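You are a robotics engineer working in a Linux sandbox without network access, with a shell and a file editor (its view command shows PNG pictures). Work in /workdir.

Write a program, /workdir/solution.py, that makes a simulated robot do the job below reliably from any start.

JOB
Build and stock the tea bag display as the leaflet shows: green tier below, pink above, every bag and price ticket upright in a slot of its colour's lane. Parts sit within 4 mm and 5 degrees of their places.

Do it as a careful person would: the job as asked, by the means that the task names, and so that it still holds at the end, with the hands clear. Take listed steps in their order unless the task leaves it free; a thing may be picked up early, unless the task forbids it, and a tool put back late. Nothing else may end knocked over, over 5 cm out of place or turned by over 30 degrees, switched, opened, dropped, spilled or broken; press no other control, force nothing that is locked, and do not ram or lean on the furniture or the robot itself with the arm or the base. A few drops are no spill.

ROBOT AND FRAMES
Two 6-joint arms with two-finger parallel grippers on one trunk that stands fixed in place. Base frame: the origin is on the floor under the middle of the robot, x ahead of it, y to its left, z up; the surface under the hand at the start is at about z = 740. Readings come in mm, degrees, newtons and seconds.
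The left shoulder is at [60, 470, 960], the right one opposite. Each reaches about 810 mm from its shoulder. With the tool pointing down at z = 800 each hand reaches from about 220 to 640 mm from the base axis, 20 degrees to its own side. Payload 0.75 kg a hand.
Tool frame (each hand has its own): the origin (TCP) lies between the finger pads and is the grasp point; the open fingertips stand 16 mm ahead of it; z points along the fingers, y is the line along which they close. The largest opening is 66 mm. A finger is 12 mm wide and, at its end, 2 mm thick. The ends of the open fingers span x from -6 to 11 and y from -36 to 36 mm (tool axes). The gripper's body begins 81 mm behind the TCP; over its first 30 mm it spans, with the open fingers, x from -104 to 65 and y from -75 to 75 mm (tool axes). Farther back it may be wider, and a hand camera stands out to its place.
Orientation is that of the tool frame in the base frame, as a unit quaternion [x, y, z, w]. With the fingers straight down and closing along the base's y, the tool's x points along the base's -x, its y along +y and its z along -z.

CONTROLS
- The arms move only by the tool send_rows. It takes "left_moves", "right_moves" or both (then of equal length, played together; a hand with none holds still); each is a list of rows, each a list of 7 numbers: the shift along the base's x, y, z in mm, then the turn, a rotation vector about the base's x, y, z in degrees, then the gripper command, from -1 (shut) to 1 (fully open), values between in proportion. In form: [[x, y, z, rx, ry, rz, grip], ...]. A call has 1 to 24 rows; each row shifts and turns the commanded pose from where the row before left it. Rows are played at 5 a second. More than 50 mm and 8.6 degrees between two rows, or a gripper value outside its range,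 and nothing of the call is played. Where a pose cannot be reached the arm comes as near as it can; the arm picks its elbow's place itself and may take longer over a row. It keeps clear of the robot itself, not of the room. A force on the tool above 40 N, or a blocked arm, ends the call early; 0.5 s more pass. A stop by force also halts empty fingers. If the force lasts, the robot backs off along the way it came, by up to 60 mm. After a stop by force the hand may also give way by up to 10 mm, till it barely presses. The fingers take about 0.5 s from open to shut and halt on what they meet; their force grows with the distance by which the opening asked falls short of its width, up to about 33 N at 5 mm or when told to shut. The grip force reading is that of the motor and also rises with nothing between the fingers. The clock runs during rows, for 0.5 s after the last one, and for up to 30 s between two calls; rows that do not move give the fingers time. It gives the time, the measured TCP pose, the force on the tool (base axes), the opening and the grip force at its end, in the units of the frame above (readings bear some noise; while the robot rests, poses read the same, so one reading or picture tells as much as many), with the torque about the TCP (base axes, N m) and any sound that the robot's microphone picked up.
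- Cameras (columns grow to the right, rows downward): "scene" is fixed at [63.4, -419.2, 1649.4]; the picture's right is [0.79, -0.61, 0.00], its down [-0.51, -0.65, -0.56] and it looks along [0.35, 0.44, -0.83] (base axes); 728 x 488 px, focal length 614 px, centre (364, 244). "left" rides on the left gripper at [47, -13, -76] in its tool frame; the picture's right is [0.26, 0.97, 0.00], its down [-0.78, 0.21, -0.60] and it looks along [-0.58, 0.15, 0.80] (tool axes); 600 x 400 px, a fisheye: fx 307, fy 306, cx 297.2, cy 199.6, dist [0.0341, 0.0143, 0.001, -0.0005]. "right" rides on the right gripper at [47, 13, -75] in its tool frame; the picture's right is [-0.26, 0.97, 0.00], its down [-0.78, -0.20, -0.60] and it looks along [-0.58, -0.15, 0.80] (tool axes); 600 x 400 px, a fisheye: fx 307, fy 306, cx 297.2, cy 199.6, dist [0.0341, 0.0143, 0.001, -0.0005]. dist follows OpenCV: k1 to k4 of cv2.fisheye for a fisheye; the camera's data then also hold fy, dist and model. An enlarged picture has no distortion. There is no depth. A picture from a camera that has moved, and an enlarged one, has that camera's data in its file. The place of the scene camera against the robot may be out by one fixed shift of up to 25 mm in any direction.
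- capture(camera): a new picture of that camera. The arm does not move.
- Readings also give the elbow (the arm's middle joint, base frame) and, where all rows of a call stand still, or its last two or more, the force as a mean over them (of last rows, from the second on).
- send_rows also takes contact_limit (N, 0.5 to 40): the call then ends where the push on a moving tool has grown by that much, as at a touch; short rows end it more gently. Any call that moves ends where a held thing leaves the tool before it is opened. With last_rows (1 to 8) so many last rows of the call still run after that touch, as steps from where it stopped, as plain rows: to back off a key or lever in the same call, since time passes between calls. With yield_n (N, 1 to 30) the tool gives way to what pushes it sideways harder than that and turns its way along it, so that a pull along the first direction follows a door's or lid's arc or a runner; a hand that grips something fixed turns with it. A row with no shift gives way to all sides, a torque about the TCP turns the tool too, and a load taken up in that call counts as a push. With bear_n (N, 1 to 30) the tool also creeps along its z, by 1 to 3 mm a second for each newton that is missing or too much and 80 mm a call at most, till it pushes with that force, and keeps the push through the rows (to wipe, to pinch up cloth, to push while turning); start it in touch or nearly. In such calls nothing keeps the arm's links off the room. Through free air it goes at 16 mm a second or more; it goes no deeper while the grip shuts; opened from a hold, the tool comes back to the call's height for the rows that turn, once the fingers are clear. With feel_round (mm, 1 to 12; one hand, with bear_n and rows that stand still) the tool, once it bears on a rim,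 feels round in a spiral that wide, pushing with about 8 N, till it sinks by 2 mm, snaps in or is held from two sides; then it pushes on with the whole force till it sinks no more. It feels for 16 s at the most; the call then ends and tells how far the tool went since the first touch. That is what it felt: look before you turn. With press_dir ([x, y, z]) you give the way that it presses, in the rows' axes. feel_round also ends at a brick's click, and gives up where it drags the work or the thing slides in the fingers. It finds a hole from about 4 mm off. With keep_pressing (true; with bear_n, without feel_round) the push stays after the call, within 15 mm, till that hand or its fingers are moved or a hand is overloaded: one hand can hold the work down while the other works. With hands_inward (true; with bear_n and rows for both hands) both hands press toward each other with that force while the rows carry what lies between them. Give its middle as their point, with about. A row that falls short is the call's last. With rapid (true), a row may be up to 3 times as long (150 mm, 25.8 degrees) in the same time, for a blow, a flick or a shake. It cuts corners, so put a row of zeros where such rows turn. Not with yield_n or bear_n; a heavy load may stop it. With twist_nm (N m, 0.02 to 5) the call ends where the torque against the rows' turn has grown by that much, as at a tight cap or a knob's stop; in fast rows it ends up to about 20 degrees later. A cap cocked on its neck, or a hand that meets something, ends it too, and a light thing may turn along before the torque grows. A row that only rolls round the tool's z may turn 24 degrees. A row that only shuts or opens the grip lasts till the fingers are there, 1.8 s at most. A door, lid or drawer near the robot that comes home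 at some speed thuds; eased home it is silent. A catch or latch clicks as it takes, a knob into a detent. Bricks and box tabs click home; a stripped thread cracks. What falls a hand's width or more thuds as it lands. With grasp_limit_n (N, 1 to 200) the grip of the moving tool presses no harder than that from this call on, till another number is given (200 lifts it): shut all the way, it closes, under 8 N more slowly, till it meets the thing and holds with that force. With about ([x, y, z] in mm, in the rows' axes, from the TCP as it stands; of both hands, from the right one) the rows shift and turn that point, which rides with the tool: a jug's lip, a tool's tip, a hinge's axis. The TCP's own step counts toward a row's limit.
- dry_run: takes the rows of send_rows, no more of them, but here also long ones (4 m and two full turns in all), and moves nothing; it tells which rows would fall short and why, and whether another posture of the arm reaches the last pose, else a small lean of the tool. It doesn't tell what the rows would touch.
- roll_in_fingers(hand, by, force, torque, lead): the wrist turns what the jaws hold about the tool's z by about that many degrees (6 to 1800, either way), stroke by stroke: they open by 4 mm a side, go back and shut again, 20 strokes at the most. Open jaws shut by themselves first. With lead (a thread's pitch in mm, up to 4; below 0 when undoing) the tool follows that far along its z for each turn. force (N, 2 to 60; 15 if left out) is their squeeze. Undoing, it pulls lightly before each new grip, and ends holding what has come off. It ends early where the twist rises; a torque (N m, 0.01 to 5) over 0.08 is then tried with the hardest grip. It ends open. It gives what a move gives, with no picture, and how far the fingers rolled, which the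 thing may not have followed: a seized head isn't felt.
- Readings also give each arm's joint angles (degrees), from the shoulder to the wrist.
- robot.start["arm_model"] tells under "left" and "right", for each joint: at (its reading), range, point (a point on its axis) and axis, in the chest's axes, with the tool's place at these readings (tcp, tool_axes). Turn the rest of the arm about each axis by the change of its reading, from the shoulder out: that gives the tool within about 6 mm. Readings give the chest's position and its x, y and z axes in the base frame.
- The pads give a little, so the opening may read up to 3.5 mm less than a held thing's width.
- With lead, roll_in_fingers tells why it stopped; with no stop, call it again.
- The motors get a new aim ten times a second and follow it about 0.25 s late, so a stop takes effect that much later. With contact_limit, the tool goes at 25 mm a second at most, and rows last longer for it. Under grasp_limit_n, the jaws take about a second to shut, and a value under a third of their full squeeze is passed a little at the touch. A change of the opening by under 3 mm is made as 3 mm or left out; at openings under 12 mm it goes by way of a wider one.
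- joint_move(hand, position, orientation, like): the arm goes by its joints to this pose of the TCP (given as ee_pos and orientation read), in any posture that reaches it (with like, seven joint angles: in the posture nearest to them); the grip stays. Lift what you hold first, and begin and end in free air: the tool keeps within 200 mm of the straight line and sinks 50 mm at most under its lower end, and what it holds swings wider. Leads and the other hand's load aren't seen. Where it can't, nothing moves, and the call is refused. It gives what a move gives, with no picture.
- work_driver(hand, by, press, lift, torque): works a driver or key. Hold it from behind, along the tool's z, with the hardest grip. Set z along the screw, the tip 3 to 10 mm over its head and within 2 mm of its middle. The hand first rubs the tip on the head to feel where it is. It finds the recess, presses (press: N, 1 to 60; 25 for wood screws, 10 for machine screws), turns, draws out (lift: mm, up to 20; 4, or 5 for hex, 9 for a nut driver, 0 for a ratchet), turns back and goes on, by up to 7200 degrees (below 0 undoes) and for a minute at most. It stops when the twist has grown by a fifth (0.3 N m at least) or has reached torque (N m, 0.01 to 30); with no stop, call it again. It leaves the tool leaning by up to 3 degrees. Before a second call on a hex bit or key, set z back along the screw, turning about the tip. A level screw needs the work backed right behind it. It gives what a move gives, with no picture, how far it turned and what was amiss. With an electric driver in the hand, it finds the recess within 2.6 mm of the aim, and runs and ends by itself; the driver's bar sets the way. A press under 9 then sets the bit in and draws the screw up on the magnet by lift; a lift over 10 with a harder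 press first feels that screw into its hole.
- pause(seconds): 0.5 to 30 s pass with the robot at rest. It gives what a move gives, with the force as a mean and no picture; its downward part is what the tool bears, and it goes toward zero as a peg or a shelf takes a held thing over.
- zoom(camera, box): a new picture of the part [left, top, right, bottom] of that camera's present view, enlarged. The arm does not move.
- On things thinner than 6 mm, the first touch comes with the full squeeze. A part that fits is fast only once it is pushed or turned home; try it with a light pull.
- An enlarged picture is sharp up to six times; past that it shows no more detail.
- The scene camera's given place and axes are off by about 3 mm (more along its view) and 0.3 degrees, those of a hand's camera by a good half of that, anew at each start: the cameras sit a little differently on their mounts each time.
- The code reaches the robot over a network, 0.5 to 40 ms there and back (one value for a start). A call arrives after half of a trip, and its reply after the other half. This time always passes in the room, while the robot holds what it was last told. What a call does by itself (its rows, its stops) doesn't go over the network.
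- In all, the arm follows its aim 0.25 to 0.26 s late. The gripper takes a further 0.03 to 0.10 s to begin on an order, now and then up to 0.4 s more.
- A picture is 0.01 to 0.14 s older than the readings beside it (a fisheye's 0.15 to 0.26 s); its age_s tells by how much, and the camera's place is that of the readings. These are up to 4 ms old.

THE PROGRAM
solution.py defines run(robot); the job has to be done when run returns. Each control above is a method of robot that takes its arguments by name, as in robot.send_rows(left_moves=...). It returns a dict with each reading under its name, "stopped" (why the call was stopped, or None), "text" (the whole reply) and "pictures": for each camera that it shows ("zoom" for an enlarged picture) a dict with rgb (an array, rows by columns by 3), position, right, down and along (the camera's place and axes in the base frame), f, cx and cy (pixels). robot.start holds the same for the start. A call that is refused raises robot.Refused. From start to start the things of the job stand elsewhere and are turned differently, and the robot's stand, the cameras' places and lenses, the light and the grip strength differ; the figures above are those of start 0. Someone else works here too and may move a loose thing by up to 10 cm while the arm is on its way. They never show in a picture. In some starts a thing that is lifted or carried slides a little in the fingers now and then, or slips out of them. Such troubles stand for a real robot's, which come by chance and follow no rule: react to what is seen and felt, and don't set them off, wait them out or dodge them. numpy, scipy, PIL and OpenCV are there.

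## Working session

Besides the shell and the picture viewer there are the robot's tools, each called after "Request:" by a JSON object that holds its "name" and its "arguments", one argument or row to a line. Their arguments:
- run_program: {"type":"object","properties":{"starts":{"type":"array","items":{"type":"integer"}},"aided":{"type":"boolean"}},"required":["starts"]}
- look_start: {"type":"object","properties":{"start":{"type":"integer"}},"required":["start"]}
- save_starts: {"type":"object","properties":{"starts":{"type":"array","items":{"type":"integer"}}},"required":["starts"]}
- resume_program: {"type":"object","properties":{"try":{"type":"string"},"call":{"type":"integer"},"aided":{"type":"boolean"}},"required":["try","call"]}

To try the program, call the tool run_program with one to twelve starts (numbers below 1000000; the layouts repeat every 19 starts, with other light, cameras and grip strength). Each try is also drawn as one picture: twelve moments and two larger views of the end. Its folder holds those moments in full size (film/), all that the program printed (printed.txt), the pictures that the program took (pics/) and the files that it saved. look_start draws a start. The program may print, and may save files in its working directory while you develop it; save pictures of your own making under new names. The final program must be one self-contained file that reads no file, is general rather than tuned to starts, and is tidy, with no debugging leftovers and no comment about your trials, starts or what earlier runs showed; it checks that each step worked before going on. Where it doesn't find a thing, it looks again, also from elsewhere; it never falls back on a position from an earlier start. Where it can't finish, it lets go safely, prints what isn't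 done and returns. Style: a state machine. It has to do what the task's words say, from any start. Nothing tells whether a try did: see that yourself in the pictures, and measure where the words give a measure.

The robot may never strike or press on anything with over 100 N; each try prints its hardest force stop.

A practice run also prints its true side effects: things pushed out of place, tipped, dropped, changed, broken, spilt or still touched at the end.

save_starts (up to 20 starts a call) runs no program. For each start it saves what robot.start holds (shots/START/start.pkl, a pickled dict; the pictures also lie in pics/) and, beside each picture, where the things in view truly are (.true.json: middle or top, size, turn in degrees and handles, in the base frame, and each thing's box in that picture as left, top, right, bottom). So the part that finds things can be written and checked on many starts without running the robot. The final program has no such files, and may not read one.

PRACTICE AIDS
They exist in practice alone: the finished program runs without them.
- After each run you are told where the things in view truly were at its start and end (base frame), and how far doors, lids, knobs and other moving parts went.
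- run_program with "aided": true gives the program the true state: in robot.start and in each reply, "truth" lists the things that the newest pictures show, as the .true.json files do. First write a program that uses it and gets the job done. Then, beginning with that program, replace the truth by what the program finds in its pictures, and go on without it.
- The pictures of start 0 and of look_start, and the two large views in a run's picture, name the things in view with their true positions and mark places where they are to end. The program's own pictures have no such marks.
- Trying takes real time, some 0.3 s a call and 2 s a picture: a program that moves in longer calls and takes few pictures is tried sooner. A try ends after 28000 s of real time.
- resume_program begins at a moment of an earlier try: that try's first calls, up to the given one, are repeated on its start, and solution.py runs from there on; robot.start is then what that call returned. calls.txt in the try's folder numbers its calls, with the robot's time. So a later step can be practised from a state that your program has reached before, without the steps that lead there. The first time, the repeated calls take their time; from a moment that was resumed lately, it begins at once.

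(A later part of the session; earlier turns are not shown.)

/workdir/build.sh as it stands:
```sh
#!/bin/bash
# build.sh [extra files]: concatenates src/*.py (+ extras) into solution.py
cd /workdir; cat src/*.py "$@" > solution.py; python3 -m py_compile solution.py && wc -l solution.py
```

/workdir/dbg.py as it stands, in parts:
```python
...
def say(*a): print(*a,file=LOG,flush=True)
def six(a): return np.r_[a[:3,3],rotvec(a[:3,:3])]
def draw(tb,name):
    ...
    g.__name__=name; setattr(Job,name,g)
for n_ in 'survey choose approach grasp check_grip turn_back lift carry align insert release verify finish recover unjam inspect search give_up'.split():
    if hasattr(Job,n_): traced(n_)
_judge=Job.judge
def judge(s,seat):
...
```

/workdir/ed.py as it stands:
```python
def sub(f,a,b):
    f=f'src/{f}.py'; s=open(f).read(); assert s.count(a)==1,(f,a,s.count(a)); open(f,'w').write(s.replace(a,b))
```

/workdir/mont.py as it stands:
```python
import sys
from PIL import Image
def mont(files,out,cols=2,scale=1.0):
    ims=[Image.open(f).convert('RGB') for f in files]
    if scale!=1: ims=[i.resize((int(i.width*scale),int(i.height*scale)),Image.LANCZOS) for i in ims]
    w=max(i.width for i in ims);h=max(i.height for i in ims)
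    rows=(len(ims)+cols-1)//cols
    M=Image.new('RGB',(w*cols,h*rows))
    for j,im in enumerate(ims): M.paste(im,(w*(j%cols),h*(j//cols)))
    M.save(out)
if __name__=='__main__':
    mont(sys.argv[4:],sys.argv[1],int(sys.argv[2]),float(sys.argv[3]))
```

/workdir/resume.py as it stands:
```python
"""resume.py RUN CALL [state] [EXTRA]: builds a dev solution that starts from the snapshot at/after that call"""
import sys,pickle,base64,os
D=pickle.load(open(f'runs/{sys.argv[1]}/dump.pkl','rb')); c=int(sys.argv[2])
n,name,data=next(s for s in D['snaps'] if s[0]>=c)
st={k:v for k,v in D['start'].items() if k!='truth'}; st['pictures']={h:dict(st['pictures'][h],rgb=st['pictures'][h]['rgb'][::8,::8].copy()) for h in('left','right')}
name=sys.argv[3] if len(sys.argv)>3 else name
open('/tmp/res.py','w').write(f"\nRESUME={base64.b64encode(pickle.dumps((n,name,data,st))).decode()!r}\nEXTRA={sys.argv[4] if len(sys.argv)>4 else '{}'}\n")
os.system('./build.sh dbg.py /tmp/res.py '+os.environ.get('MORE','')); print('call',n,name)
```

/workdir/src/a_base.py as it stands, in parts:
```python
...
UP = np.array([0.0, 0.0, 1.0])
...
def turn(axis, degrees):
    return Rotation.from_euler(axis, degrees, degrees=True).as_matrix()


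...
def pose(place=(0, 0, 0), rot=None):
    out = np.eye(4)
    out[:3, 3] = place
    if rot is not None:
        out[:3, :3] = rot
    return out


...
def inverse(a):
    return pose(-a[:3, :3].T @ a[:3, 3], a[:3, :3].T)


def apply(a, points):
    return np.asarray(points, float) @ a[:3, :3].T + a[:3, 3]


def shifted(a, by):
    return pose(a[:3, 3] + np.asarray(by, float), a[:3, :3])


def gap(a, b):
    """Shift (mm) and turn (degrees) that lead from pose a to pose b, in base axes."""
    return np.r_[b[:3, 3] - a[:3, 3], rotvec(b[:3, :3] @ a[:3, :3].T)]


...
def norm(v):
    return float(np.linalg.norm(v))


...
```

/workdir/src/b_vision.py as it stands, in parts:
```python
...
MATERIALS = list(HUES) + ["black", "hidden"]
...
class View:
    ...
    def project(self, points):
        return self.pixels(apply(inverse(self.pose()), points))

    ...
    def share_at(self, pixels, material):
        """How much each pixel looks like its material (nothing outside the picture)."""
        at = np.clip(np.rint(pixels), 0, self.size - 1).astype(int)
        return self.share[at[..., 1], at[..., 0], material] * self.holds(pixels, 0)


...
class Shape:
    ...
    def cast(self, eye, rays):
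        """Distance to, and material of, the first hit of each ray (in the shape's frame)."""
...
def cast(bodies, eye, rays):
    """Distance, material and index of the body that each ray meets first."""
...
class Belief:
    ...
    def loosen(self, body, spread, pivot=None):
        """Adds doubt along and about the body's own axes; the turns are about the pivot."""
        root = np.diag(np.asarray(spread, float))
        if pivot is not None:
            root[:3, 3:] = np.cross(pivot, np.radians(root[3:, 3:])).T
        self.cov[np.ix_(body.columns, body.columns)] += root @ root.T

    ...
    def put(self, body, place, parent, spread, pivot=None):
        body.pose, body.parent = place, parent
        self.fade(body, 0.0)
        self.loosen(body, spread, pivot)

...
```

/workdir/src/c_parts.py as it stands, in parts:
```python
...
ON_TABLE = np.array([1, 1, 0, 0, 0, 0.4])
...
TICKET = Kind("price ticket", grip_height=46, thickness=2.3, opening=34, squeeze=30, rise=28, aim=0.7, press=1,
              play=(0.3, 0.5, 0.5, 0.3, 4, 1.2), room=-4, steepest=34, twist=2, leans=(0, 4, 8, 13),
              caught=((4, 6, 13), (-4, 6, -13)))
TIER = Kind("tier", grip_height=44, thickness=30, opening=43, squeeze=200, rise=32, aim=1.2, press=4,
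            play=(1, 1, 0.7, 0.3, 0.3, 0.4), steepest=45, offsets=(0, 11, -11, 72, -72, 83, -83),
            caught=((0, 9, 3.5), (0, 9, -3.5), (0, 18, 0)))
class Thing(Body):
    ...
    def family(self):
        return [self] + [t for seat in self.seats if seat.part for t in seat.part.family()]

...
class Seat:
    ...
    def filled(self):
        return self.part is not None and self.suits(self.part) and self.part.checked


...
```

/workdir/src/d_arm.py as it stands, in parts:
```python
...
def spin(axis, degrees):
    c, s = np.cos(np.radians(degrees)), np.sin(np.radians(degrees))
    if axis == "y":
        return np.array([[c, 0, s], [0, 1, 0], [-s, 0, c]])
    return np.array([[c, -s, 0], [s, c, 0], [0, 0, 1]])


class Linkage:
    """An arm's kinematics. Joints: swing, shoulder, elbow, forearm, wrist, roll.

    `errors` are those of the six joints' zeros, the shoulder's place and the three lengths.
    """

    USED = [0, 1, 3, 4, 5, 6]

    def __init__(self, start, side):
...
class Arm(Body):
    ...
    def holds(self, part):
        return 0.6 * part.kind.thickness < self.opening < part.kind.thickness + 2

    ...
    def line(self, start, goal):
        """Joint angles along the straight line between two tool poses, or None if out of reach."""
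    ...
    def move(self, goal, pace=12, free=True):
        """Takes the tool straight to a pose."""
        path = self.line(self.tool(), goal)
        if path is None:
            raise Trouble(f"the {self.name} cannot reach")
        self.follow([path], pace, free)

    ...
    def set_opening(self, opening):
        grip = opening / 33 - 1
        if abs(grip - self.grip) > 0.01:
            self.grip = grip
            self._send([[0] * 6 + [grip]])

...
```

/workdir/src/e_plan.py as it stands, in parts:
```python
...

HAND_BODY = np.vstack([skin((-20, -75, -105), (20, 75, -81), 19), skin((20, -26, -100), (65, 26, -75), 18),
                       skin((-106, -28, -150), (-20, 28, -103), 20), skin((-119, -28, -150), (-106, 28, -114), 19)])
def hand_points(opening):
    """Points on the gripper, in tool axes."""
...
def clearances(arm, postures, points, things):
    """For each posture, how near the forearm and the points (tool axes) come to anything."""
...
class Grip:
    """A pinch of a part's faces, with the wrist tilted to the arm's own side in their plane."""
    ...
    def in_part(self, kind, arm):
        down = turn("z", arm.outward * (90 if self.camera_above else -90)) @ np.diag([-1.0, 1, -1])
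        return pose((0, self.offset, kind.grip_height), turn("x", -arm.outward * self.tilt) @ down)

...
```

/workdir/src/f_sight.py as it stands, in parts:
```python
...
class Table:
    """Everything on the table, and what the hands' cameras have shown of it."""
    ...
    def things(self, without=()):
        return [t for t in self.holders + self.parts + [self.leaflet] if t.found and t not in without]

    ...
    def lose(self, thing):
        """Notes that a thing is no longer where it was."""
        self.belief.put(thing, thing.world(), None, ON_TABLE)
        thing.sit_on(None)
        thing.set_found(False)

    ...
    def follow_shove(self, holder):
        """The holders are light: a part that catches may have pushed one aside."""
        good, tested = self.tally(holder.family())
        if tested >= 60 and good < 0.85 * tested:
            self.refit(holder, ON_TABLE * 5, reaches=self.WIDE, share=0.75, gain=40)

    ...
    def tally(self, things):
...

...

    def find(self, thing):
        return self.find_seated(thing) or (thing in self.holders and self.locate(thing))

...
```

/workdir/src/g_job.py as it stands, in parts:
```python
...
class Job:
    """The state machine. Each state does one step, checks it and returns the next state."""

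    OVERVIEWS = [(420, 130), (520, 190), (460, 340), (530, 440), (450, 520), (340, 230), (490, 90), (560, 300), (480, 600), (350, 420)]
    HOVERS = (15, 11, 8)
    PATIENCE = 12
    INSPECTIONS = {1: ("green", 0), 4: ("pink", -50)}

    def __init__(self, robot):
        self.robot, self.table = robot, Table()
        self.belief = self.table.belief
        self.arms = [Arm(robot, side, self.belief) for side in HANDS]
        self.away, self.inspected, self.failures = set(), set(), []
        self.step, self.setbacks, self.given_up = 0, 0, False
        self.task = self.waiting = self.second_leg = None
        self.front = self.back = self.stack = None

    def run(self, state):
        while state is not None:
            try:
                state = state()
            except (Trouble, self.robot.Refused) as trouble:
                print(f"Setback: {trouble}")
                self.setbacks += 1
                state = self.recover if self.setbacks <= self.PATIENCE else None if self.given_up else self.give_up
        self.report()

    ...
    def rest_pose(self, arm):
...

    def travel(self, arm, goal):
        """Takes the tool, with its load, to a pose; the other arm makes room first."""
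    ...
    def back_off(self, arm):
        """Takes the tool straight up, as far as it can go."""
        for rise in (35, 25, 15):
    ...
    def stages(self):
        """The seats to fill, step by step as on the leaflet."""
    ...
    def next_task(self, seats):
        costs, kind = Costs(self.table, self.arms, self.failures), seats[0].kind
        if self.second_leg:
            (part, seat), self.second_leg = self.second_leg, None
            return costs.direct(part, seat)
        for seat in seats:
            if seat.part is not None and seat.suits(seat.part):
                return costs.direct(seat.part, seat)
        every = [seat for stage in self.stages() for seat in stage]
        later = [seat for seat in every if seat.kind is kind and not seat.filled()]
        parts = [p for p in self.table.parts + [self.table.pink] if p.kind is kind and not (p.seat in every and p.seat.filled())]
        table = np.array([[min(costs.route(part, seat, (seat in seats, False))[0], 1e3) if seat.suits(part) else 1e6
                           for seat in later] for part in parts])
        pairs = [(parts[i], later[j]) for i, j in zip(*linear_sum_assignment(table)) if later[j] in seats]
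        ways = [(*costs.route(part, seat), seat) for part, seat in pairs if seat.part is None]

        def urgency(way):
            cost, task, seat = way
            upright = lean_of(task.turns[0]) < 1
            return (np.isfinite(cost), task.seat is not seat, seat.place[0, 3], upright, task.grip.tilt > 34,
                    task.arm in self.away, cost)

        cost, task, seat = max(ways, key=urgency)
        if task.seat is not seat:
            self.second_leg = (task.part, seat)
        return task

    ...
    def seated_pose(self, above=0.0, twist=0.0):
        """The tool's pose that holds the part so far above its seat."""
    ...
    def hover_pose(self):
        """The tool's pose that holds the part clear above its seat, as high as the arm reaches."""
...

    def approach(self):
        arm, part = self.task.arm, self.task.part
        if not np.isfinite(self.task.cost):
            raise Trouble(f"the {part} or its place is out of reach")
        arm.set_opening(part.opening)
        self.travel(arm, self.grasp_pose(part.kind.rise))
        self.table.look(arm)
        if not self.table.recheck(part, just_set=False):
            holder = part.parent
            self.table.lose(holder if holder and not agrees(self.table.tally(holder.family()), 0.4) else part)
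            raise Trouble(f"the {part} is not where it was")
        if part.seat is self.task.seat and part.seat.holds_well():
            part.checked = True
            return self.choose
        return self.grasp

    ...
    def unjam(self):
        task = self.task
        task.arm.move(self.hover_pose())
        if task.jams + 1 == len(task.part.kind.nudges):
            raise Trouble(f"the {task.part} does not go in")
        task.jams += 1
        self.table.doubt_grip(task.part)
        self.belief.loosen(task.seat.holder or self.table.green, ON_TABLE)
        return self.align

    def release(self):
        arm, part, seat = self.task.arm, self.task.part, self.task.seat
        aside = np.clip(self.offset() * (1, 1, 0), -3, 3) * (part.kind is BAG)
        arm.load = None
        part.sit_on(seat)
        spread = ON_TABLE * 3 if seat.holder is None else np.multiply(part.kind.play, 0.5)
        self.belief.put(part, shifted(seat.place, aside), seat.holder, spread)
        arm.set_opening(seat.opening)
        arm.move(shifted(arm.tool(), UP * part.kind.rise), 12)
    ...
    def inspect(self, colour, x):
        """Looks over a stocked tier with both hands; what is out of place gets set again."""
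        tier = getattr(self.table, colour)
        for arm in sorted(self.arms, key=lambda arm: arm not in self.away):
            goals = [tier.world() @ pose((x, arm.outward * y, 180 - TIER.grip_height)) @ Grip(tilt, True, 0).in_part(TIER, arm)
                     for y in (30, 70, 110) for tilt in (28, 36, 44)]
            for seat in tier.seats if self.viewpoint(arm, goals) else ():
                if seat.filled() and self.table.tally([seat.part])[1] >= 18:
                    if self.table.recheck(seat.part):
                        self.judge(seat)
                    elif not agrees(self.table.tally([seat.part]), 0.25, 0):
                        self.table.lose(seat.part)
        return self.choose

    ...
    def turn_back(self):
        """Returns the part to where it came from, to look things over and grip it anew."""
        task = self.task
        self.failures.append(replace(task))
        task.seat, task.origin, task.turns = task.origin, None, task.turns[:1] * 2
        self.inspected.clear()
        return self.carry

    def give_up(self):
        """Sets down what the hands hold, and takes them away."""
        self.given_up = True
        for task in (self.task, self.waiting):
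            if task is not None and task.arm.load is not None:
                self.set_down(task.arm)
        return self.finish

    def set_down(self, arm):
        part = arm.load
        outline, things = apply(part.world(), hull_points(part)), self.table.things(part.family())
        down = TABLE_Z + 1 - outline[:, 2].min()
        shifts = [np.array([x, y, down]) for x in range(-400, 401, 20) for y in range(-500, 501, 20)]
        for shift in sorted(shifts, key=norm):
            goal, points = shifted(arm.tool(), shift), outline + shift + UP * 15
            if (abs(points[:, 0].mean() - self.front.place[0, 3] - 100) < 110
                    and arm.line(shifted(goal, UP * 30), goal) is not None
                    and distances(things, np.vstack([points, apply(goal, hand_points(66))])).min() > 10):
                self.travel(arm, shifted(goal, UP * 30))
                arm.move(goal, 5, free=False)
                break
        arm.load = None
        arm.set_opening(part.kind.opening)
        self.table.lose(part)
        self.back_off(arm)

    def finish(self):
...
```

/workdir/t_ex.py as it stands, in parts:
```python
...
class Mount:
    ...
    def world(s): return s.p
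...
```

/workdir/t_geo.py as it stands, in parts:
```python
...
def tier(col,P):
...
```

```bash
cd /workdir && cat > e1.py <<'E'
from ed import sub
sub('f_sight','''    def find(self, thing):
''','''    def measure_grip(self, part):
        """Finds how a held ticket sits in the fingers, from its end as it shows against the bare floor."""
        view, hand, pivot = self.view, part.parent.world(), UP * (part.kind.grip_height - 10)
        pixels = view.project(apply(hand, FINGERTIP)) + np.mgrid[-30:30, -100:-6].reshape(2, -1).T
        eye, rays = view.pose()[:3, 3], view.rays(pixels)
        looks_like = (part.colour, "pink")  # a red face turns pale at a grazing angle
        shown = sum(view.share_at(pixels, MATERIALS.index(colour)) for colour in looks_like) - 0.5

        def place(change):
            return part.pose @ pose(pivot + (0, *change[:2]), spin("x", change[2])) @ pose(-pivot)

        def score(change):
            into = inverse(hand @ place(change))
            covered = np.isfinite(part.shape.cast(apply(into, eye), rays @ into[:3, :3].T)[0])
            return shown[covered].sum() - 3 * norm(change / (4, 5, 10)) ** 2

        best = np.zeros(3)
        for spans, steps in (((8, 12, 30), (1, 4, 3)), ((1.5, 3, 3), (0.5, 1, 1))):
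            changes = itertools.product(*(np.arange(-span, span + 0.1, step) for span, step in zip(spans, steps)))
            best = max((best + change for change in changes), key=score)
        if norm(gap(part.pose, place(best))[:3]) > 4:
            self.belief.put(part, place(best), part.parent, (0.2, 1, 2, 1.2, 0.3, 0.3), pivot)

    def find(self, thing):
''')
sub('f_sight','''        good, tested = self.tally(holder.family())
        return tested >= 60 and good < 0.45 * tested''','''        good, tested = self.tally([t for t in holder.family() if t.kind is not TICKET])  # these may have tipped
        return tested >= 60 and good < 0.45 * tested''')
sub('e_plan','''HAND_BODY = np.vstack(''','''FINGERTIP = (11, 0, 16)
HAND_BODY = np.vstack(''')
sub('g_job','''        self.belief.loosen(task.seat.holder or self.table.green, ON_TABLE)
        return self.align
''','''        self.belief.loosen(task.seat.holder or self.table.green, ON_TABLE)
        return self.examine if task.part.kind is TICKET else self.align

    def examine(self):
        """Over the tier a held ticket mirrors the pink and hardly shows; over the floor it does."""
        arm = self.task.arm
        self.travel(arm, shifted(self.rest_pose(arm), (-50, -60 * arm.outward, -60)))
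        self.table.view = arm.view()
        self.table.measure_grip(self.task.part)
        return self.carry if self.can_seat() else self.turn_back
''')
sub('g_job','''    def approach(self):
''','''    def can_seat(self):
        """Whether the seat is free and in reach, with the part as it now sits in the fingers."""
        arm, part, seat = self.task.arm, self.task.part, self.task.seat
        path = arm.line(self.hover_pose(), self.seated_pose())
        if path is None or seat.part is not None or (seat.holder is not None and not seat.holder.found):
            return False
        room = clearances(arm, path[-1:], hand_points(seat.opening), self.table.things(part.family()))
        return room[0] > part.kind.room - 3

    def approach(self):
''')
sub('g_job','''        """Returns the part to where it came from, to look things over and grip it anew."""
        task = self.task
        self.failures.append(replace(task))
        task.seat, task.origin, task.turns = task.origin, None, task.turns[:1] * 2
        self.inspected.clear()
        return self.carry

    def give_up(self):
        """Sets down what the hands hold, and takes them away."""
        self.given_up = True
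        for task in (self.task, self.waiting):
            if task is not None and task.arm.load is not None:
                self.set_down(task.arm)
        return self.finish
''','''        """Puts the part back, or a ticket into a spare slot, to look things over and grip it anew."""
        task = self.task
        self.failures.append(replace(task))
        self.inspected.clear()
        tried = [failure for failure in self.failures if failure.part is task.part]
        ways = [(seat, np.eye(4)) for seat in self.stages()[-1] if seat.kind is task.part.kind]
        ways += [(task.origin, task.turns[0])] + [(failure.seat, failure.turns[1]) for failure in tried]
        for seat, turned in sorted(ways, key=lambda way: sum(failure.seat is way[0] for failure in tried)):
            task.seat, task.turns, task.jams = seat, (task.turns[0], turned), 0
            if self.can_seat():
                return self.carry
        return self.give_up

    def give_up(self):
        """Sets down what the hands hold, and takes them away."""
        self.setbacks = max(self.setbacks, self.PATIENCE)
        for arm in self.arms:
            if arm.load is not None:
                if arm.holds(arm.load):
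                    self.set_down(arm)
                part, arm.load = arm.load, None
                self.table.lose(part)
                arm.set_opening(part.kind.opening)
                self.back_off(arm)
        return self.finish
''')
sub('g_job','''    def set_down(self, arm):
        part = arm.load
''','''    def set_down(self, arm):
        """Lowers the held part onto the nearest free spot of the table."""
        part = arm.load
''')
sub('g_job','''                arm.move(goal, 5, free=False)
                break
        arm.load = None
        arm.set_opening(part.kind.opening)
        self.table.lose(part)
        self.back_off(arm)
''','''                return arm.move(goal, 5, free=False)
''')
sub('g_job','''                state = self.recover if self.setbacks <= self.PATIENCE else None if self.given_up else self.give_up
''','''                overdue = self.setbacks - self.PATIENCE
                state = self.recover if overdue <= 0 else self.give_up if overdue <= 3 else None
''')
sub('g_job','''        self.step, self.setbacks, self.given_up = 0, 0, False
''','''        self.step = self.setbacks = 0
''')
sub('d_arm','''    if axis == "y":
''','''    if axis == "x":
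        return np.array([[1, 0, 0], [0, c, -s], [0, s, c]])
    if axis == "y":
''')
# long lines
sub('g_job','''    OVERVIEWS = [(420, 130), (520, 190), (460, 340), (530, 440), (450, 520), (340, 230), (490, 90), (560, 300), (480, 600), (350, 420)]
''','''    OVERVIEWS = [(420, 130), (520, 190), (460, 340), (530, 440), (450, 520),
                 (340, 230), (490, 90), (560, 300), (480, 600), (350, 420)]
''')
sub('g_job','''        parts = [p for p in self.table.parts + [self.table.pink] if p.kind is kind and not (p.seat in every and p.seat.filled())]
''','''        parts = [part for part in self.table.parts + [self.table.pink]
                 if part.kind is kind and not (part.seat in every and part.seat.filled())]
''')
sub('g_job','''            goals = [tier.world() @ pose((x, arm.outward * y, 180 - TIER.grip_height)) @ Grip(tilt, True, 0).in_part(TIER, arm)
                     for y in (30, 70, 110) for tilt in (28, 36, 44)]
''','''            places = [tier.world() @ pose((x, arm.outward * y, 180 - TIER.grip_height)) for y in (30, 70, 110)]
            goals = [place @ Grip(tilt, True, 0).in_part(TIER, arm) for place in places for tilt in (28, 36, 44)]
''')
E
python3 e1.py; grep -n "def turn\b\|def turn(\|def spin\|[^_a-z.]turn(\|spin(" src/*.py | cut -c1-150
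```

```text
src/a_base.py:17:def turn(axis, degrees):
src/a_base.py:38:    return pose((x, y, z), turn("z", yaw))
src/b_vision.py:455:        rot = turn("z", yaw)[:2, :2]
src/c_parts.py:74:        return self.world() @ pose(pivot, turn("y", -lean)) @ pose(-pivot)
src/d_arm.py:9:def spin(axis, degrees):
src/d_arm.py:34:        outward = upper @ spin("z", self.sign * at[0])[:, 0]
src/d_arm.py:41:        base = spin("z", self.sign * q[0])
src/d_arm.py:42:        fore = base @ spin("y", q[1] + q[2]) @ spin("z", self.sign * q[3])
src/d_arm.py:43:        tool = fore @ spin("y", q[4]) @ spin("z", self.sign * q[5])
src/d_arm.py:44:        links = np.array([base @ spin("y", q[1] + self.kink)[:, 2], fore[:, 2], tool[:, 2]]) * lengths[:, None]
src/d_arm.py:63:        rest = (spin("z", swing) @ spin("y", lean + np.degrees(bend))).T @ tool[:3, :3]
src/e_plan.py:129:        down = turn("z", arm.outward * (90 if self.camera_above else -90)) @ np.diag([-1.0, 1, -1])
src/e_plan.py:130:        return pose((0, self.offset, kind.grip_height), turn("x", -arm.outward * self.tilt) @ down)
src/e_plan.py:149:    turns = np.array([pose(rot=spin("z", about) @ spin("y", -lean)) for about, lean in angles])
src/f_sight.py:160:            self.belief.put(part, seat.place @ pose((0, y, z), turn("x", lean)), seat.holder, seat.play)
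src/f_sight.py:183:            return part.pose @ pose(pivot + (0, *change[:2]), spin("x", change[2])) @ pose(-pivot)
src/g_job.py:266:        place = task.seat.world() @ pose((*task.part.kind.nudges[task.jams], above), spin("z", twist)) @ task.turns[1]
```

```bash
cd /workdir && python3 - <<'E'
from ed import sub
import re
sub('a_base','''    return Rotation.from_euler(axis, degrees, degrees=True).as_matrix()
''','''    c, s = np.cos(np.radians(degrees)), np.sin(np.radians(degrees))
    if axis == "x":
        return np.array([[1, 0, 0], [0, c, -s], [0, s, c]])
    if axis == "y":
        return np.array([[c, 0, s], [0, 1, 0], [-s, 0, c]])
    return np.array([[c, -s, 0], [s, c, 0], [0, 0, 1]])
''')
s=open('src/d_arm.py').read()
a=s.index('def spin('); b=s.index('class Linkage')
open('src/d_arm.py','w').write(s[:a]+s[b:])
for f in ('d_arm','e_plan','f_sight','g_job'):
    s=open(f'src/{f}.py').read(); open(f'src/{f}.py','w').write(s.replace('spin("','turn("'))
s=open('dbg.py').read()
s=s.replace("recover unjam inspect","recover unjam examine inspect")
s=s.replace("_judge=Job.judge","""_mg=Table.measure_grip
def mg(s,part):
    p0=part.pose; t0=time.process_time(); _put=s.belief.put; _n=globals()['norm']; got=[]
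    _gap=globals()['gap']; globals()['gap']=lambda a,b:(got.append(b),_gap(a,b))[1]
    _mg(s,part); globals()['gap']=_gap
    n=len(DUMP.setdefault('exams',[])); DUMP['exams'].append(dict(p0=p0,p1=got[-1],call=CUR['n']))
    say(f'   measure {part} foot change {six(inverse(p0)@got[-1])[1:4]} {"ADOPTED" if part.pose is not p0 else "kept"} {time.process_time()-t0:.1f}s')
    DUMP['looks'].append(dict(DUMP['looks'][-1],state='examine',call=CUR['n'])); draw(s,f'{len(DUMP["looks"])-1:03d} examine')
Table.measure_grip=mg
_judge=Job.judge""")
open('dbg.py','w').write(s)
E
grep -n "spin(" src/*.py mock.py dev.py | head; grep -n "turn\b *=\|for turn\b\| turn in" src/*.py; python3 resume.py 028_start124 560
```

```text
src/b_vision.py:422:        best, best_turn = 0.0, np.eye(3)
src/b_vision.py:429:                best, best_turn = score.max(), turns[score.argmax()]
src/c_parts.py:17:    `swivel` is how far it may turn in the fingers when it catches, `nudges` are the shifts (x, y) tried then,
2112 solution.py
call 560 align
```

Request:
{"name": "resume_program", "arguments": {
  "try": "028_start124",
  "call": 560
}}

```text
start 124: the program ran to its end; ended at 1290 s after 83 calls; force stops 0; side effects: none; picture: runs/030_start124/film.png
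truly, at the start (base frame, mm): green rack tier middle [584.0, -42.0, 761.0], turned -87.0 degrees; pink rack tier middle [424.0, -50.0, 761.0], turned -90.0 degrees; yellow-tagged tea bag middle [384.0, 187.0, 799.0], turned -87.0 degrees; red-tagged tea bag middle [430.0, 189.0, 799.0], turned -87.0 degrees; blue-tagged tea bag middle [475.0, 192.0, 799.0], turned -87.0 degrees; blue-tagged tea bag middle [521.0, 194.0, 799.0], turned -87.0 degrees; yellow-tagged tea bag middle [567.0, 196.0, 799.0], turned -87.0 degrees; red-tagged tea bag middle [613.0, 198.0, 799.0], turned -87.0 degrees; red-tagged tea bag middle [376.0, -308.0, 799.0], turned -89.0 degrees; blue-tagged tea bag middle [422.0, -307.0, 799.0], turned -89.0 degrees; yellow-tagged tea bag middle [468.0, -306.0, 799.0], turned -89.0 degrees; red-tagged tea bag middle [514.0, -305.0, 799.0], turned -89.0 degrees; yellow-tagged tea bag middle [560.0, -303.0, 799.0], turned -89.0 degrees; blue-tagged tea bag middle [606.0, -302.0, 799.0], turned -89.0 degrees; rack post middle [547.0, -413.0, 815.0], turned -114.0 degrees; rack post middle [591.0, -433.0, 815.0], turned -114.0 degrees
truly, at the end (base frame, mm): green rack tier middle [426.0, -37.0, 761.0], turned -90.0 degrees; pink rack tier middle [426.0, -37.0, 900.0], turned -90.0 degrees; yellow-tagged tea bag middle [401.0, -38.0, 954.0], turned -90.0 degrees; red-tagged tea bag middle [401.0, 44.0, 954.0], turned -90.0 degrees; blue-tagged tea bag middle [401.0, -118.0, 816.0], turned -90.0 degrees; blue-tagged tea bag middle [451.0, -120.0, 816.0], turned -90.0 degrees; yellow-tagged tea bag middle [402.0, -38.0, 816.0], turned -90.0 degrees; red-tagged tea bag middle [452.0, 44.0, 954.0], turned -90.0 degrees; red-tagged tea bag middle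 [452.0, 45.0, 816.0], turned -90.0 degrees; blue-tagged tea bag middle [402.0, -120.0, 954.0], turned -90.0 degrees; red-tagged tea bag middle [401.0, 45.0, 815.0], turned -90.0 degrees; yellow-tagged tea bag middle [452.0, -36.0, 954.0], turned -90.0 degrees; blue-tagged tea bag middle [452.0, -120.0, 954.0], turned -89.0 degrees; rack post middle [377.0, -182.0, 829.0], turned 30.0 degrees; rack post middle [477.0, -182.0, 829.0], turned 10.0 degrees; rack post middle [376.0, 108.0, 829.0], turned -90.0 degrees
The display is built and stocked.
```

```bash
cd /workdir && d=runs/030_start124; grep -v "^   move" $d/log.txt | cut -c1-200 | head -60; ls $d/L*.jpg | tr '\n' ' '; python3 mont.py m.png 3 0.8 $(ls $d/L*.jpg | head -4) $(ls $d/L*.jpg | tail -2)
```

```text
  align c560
   look 0 c561 0.3s hand [ 0.  -0.3 -0.2 -0.1  0.1 -0. ] all [134 170] part [ 1 22] inhand [-0.  -0.7 -0.7 -0.2  0.  -0. ] sd [0.3 0.6 0.5] BAD yellow price ticket[ 1 22]
  insert c566
  unjam c567
  examine c568
   measure yellow price ticket foot change [ -8.1  -7.1 -13. ] ADOPTED 1.5s
  turn_back c572
  carry c572
  align c575
   look 2 c576 0.3s hand [-0.  -0.1 -0.4 -0.  -0.   0. ] all [103 146] part [ 7 35] inhand [ -0.    1.5  -9.  -13.2   0.   -0. ] sd [0.3 1.3 2. ] BAD yellow price ticket[ 7 35]
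  insert c580
  release c582
  verify c584
   look 3 c585 0.1s hand [ 0.   0.1 -0.1  0.  -0.  -0.1] all [164 182] part [29 33] seat [-0.5 -0.  -0.   0.  -0.6  0.3] BAD red tea bag[10 18]
   judge yellow price ticket [-0.   0.   0.  -0.  -0.6  0.6] [30 33] err 0.3 0.8 
  inspect c585
TASK right yellow price ticket from [364.7  47.7 907.4] to [364.6 -35.3 907.3] Grip(tilt=28, camera_above=True, offset=0) cost 9.5 t=1174.9
   look 4 c593 0.2s hand [ 0.1  0.6 -0.7 -0.  -0.1 -0.1] all [210 236] part [24 31] seat [-0.3  0.1  0.  -0.  -0.4  0.6] 
  grasp c593
   opening 1.7 32.9
  lift c598
   look 5 c600 0.3s hand [-0.1  0.1 -0.3 -0.1 -0.   0.1] all [200 222] part [20 34] inhand [ 0.  -0.3 -5.9 -0.2  0.   0. ] sd [0.3 0.6 0.5] BAD yellow price ticket[20 34]
  carry c600
  align c602
   look 6 c603 0.2s hand [ 0. -0.  0. -0.  0.  0.] all [202 231] part [21 42] inhand [ 0.1 -0.1 -6.  -0.1  0.   0. ] sd [0.2 0.6 0.5] BAD yellow price ticket[21 42]
  insert c604
  release c606
  verify c608
   look 7 c609 0.5s hand [-0.1 -0.1 -0.3  0.   0.   0. ] all [203 246] part [13 31] seat [-0.  -0.   0.   0.  -0.   0.3] BAD yellow price ticket[13 31]
   judge yellow price ticket [-0.  -0.   0.   0.  -0.2  2. ] [26 31] err 0.1 2.0 
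TASK left red price ticket from [561.2 369.1 746. ] to [364.4  46.9 907.5] Grip(tilt=22, camera_above=True, offset=0) cost 5.9 t=1220.3
   look 8 c616 0.0s hand [ 0.3 -0.2 -0.   0.   0.  -0.1] all [28 32] part [28 31] seat [ 0.1  0.1 -0.   0.   0.   0.1] 
  grasp c616
   opening 1.7 33.1
  lift c618
   look 9 c620 0.2s hand [-0.   0.1 -0.1  0.   0.  -0.1] all [16 32] part [14 29] inhand [ 0.1  0.8  0.6  0.2 -0.   0. ] sd [0.4 0.4 0.5] BAD red price ticket[14 29]
  carry c620
  align c623
   look 10 c624 0.2s hand [ 0.1 -0.2  0.3 -0.2 -0.   0. ] all [140 167] part [13 22] inhand [ 0.1  1.  -2.4  0.2  0.   0. ] sd [0.4 0.7 2. ] BAD red price ticket[13 22]
  insert c625
  release c627
  verify c629
   look 11 c630 0.2s hand [-0.2 -0.1 -0.4 -0.   0.1 -0.2] all [178 205] part [26 32] seat [-0.2 -0.  -0.   0.  -0.2  0.3] 
   judge red price ticket [ 0.  -0.1 -0.   0.   0.7  1.6] [29 32] err 0.3 1.7 
  inspect c630
   look 12 c634 0.2s hand [ 0.1  0.2 -0.  -0.1  0.1 -0. ] all [352 388] part [21 25] seat [ 0.4 -0.   0.   0.   0.5  1.7] 
   judge red price ticket [ 0.1  0.1  0.1  0.  -0.4  0.7] [22 24] err 0.1 0.8 
   judge yellow price ticket [-0.   0.1 -0.  -0.  -0.1  1.3] [20 24] err 0.1 1.4 
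   look 13 c641 0.3s hand [-0.1  0.1 -0.2 -0.  -0.  -0.1] all [337 386] part [12 13] seat [-0.3  0.1  0.1  0.  -0.4  0.7] BAD blue tea bag[ 6 35]
   judge yellow price ticket [ 0.   0.2 -0.  -0.  -0.5  0.7] [22 23] err 0.3 0.9 
   judge blue price ticket [ 0.2 -0.2  0.1  0.  -0.1  1.6] [22 24] err 0.3 1.6 
  finish c641
left [ 0.24 -0.27  0.36 -0.51 -0.2  -0.81 -2.28  0.96 -1.08 -0.36  0.79 -1.16] [-0.4  0.2  1.4  0.1 -0.1 -0.1] [-0.01 -0.13 -0.04 -0.06 -0.13  0.02 -0.12  0.42  0.3  -0.08 -0.09 -0.3 ]
right [-0.76 -0.11  0.06  2.23  0.79 -0.81 -0.67 -0.69 -0.19 -0.35  0.54  0.33] [-2.9  1.3  1.4  0.3  0.   0. ] [-0.06 -0.08 -0.08 -0.04 -0.08 -0.04 -0.26  0.63  0.17  0.14  0.01  0.  ]
real 160.59348368644714 cpu 9.275860083
runs/030_start124/L000.jpg runs/030_start124/L001.jpg runs/030_start124/L002.jpg runs/030_start124/L003.jpg runs/030_start124/L004.jpg runs/030_start124/L005.jpg runs/030_start124/L006.jpg runs/030_start124/L007.jpg runs/030_start124/L008.jpg runs/030_start124/L009.jpg runs/030_start124/L010.jpg runs/030_start124/L011.jpg runs/030_start124/L012.jpg runs/030_start124/L013.jpg 
```

View /workdir/m.png

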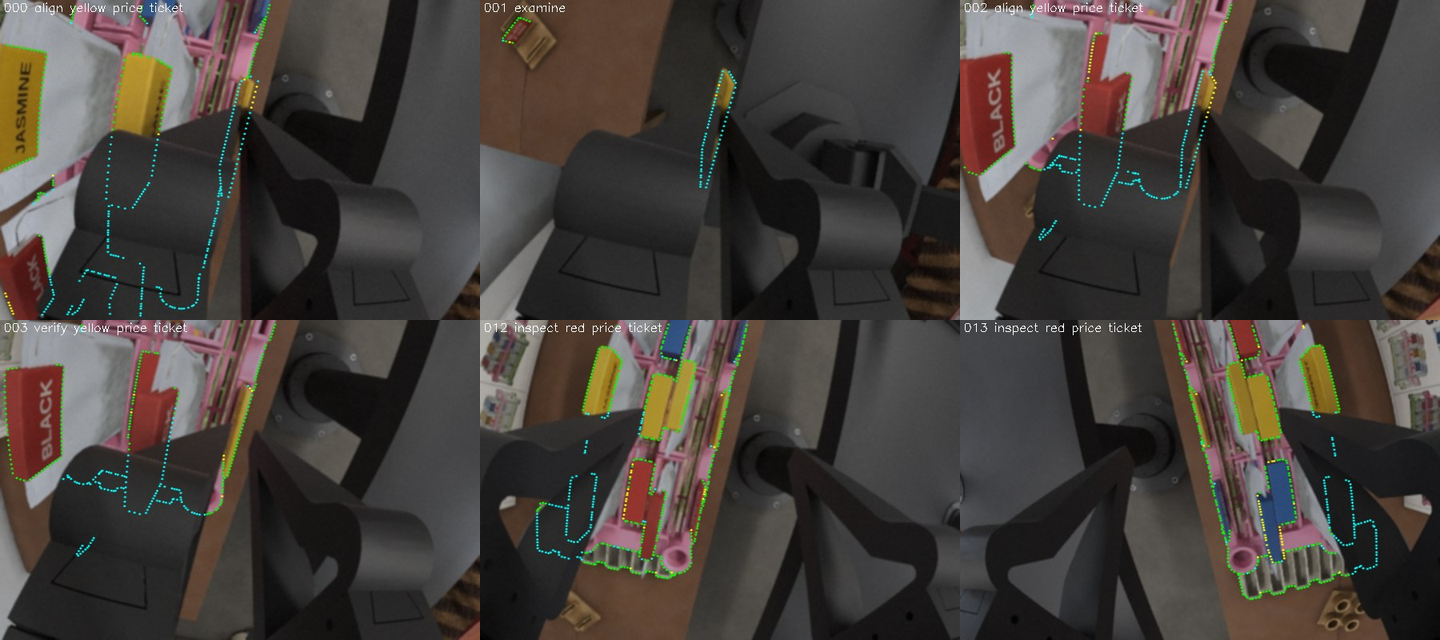

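```bash
cd /workdir && cat > exp5.py <<'E'

_lift5=Job.lift
def lift5(s):
    r=_lift5(s)
    return s.examine if s.task.part.kind is TICKET else r
Job.lift=lift5
E
./build.sh dbg.py exp5.py
```

```text
2115 solution.py
```

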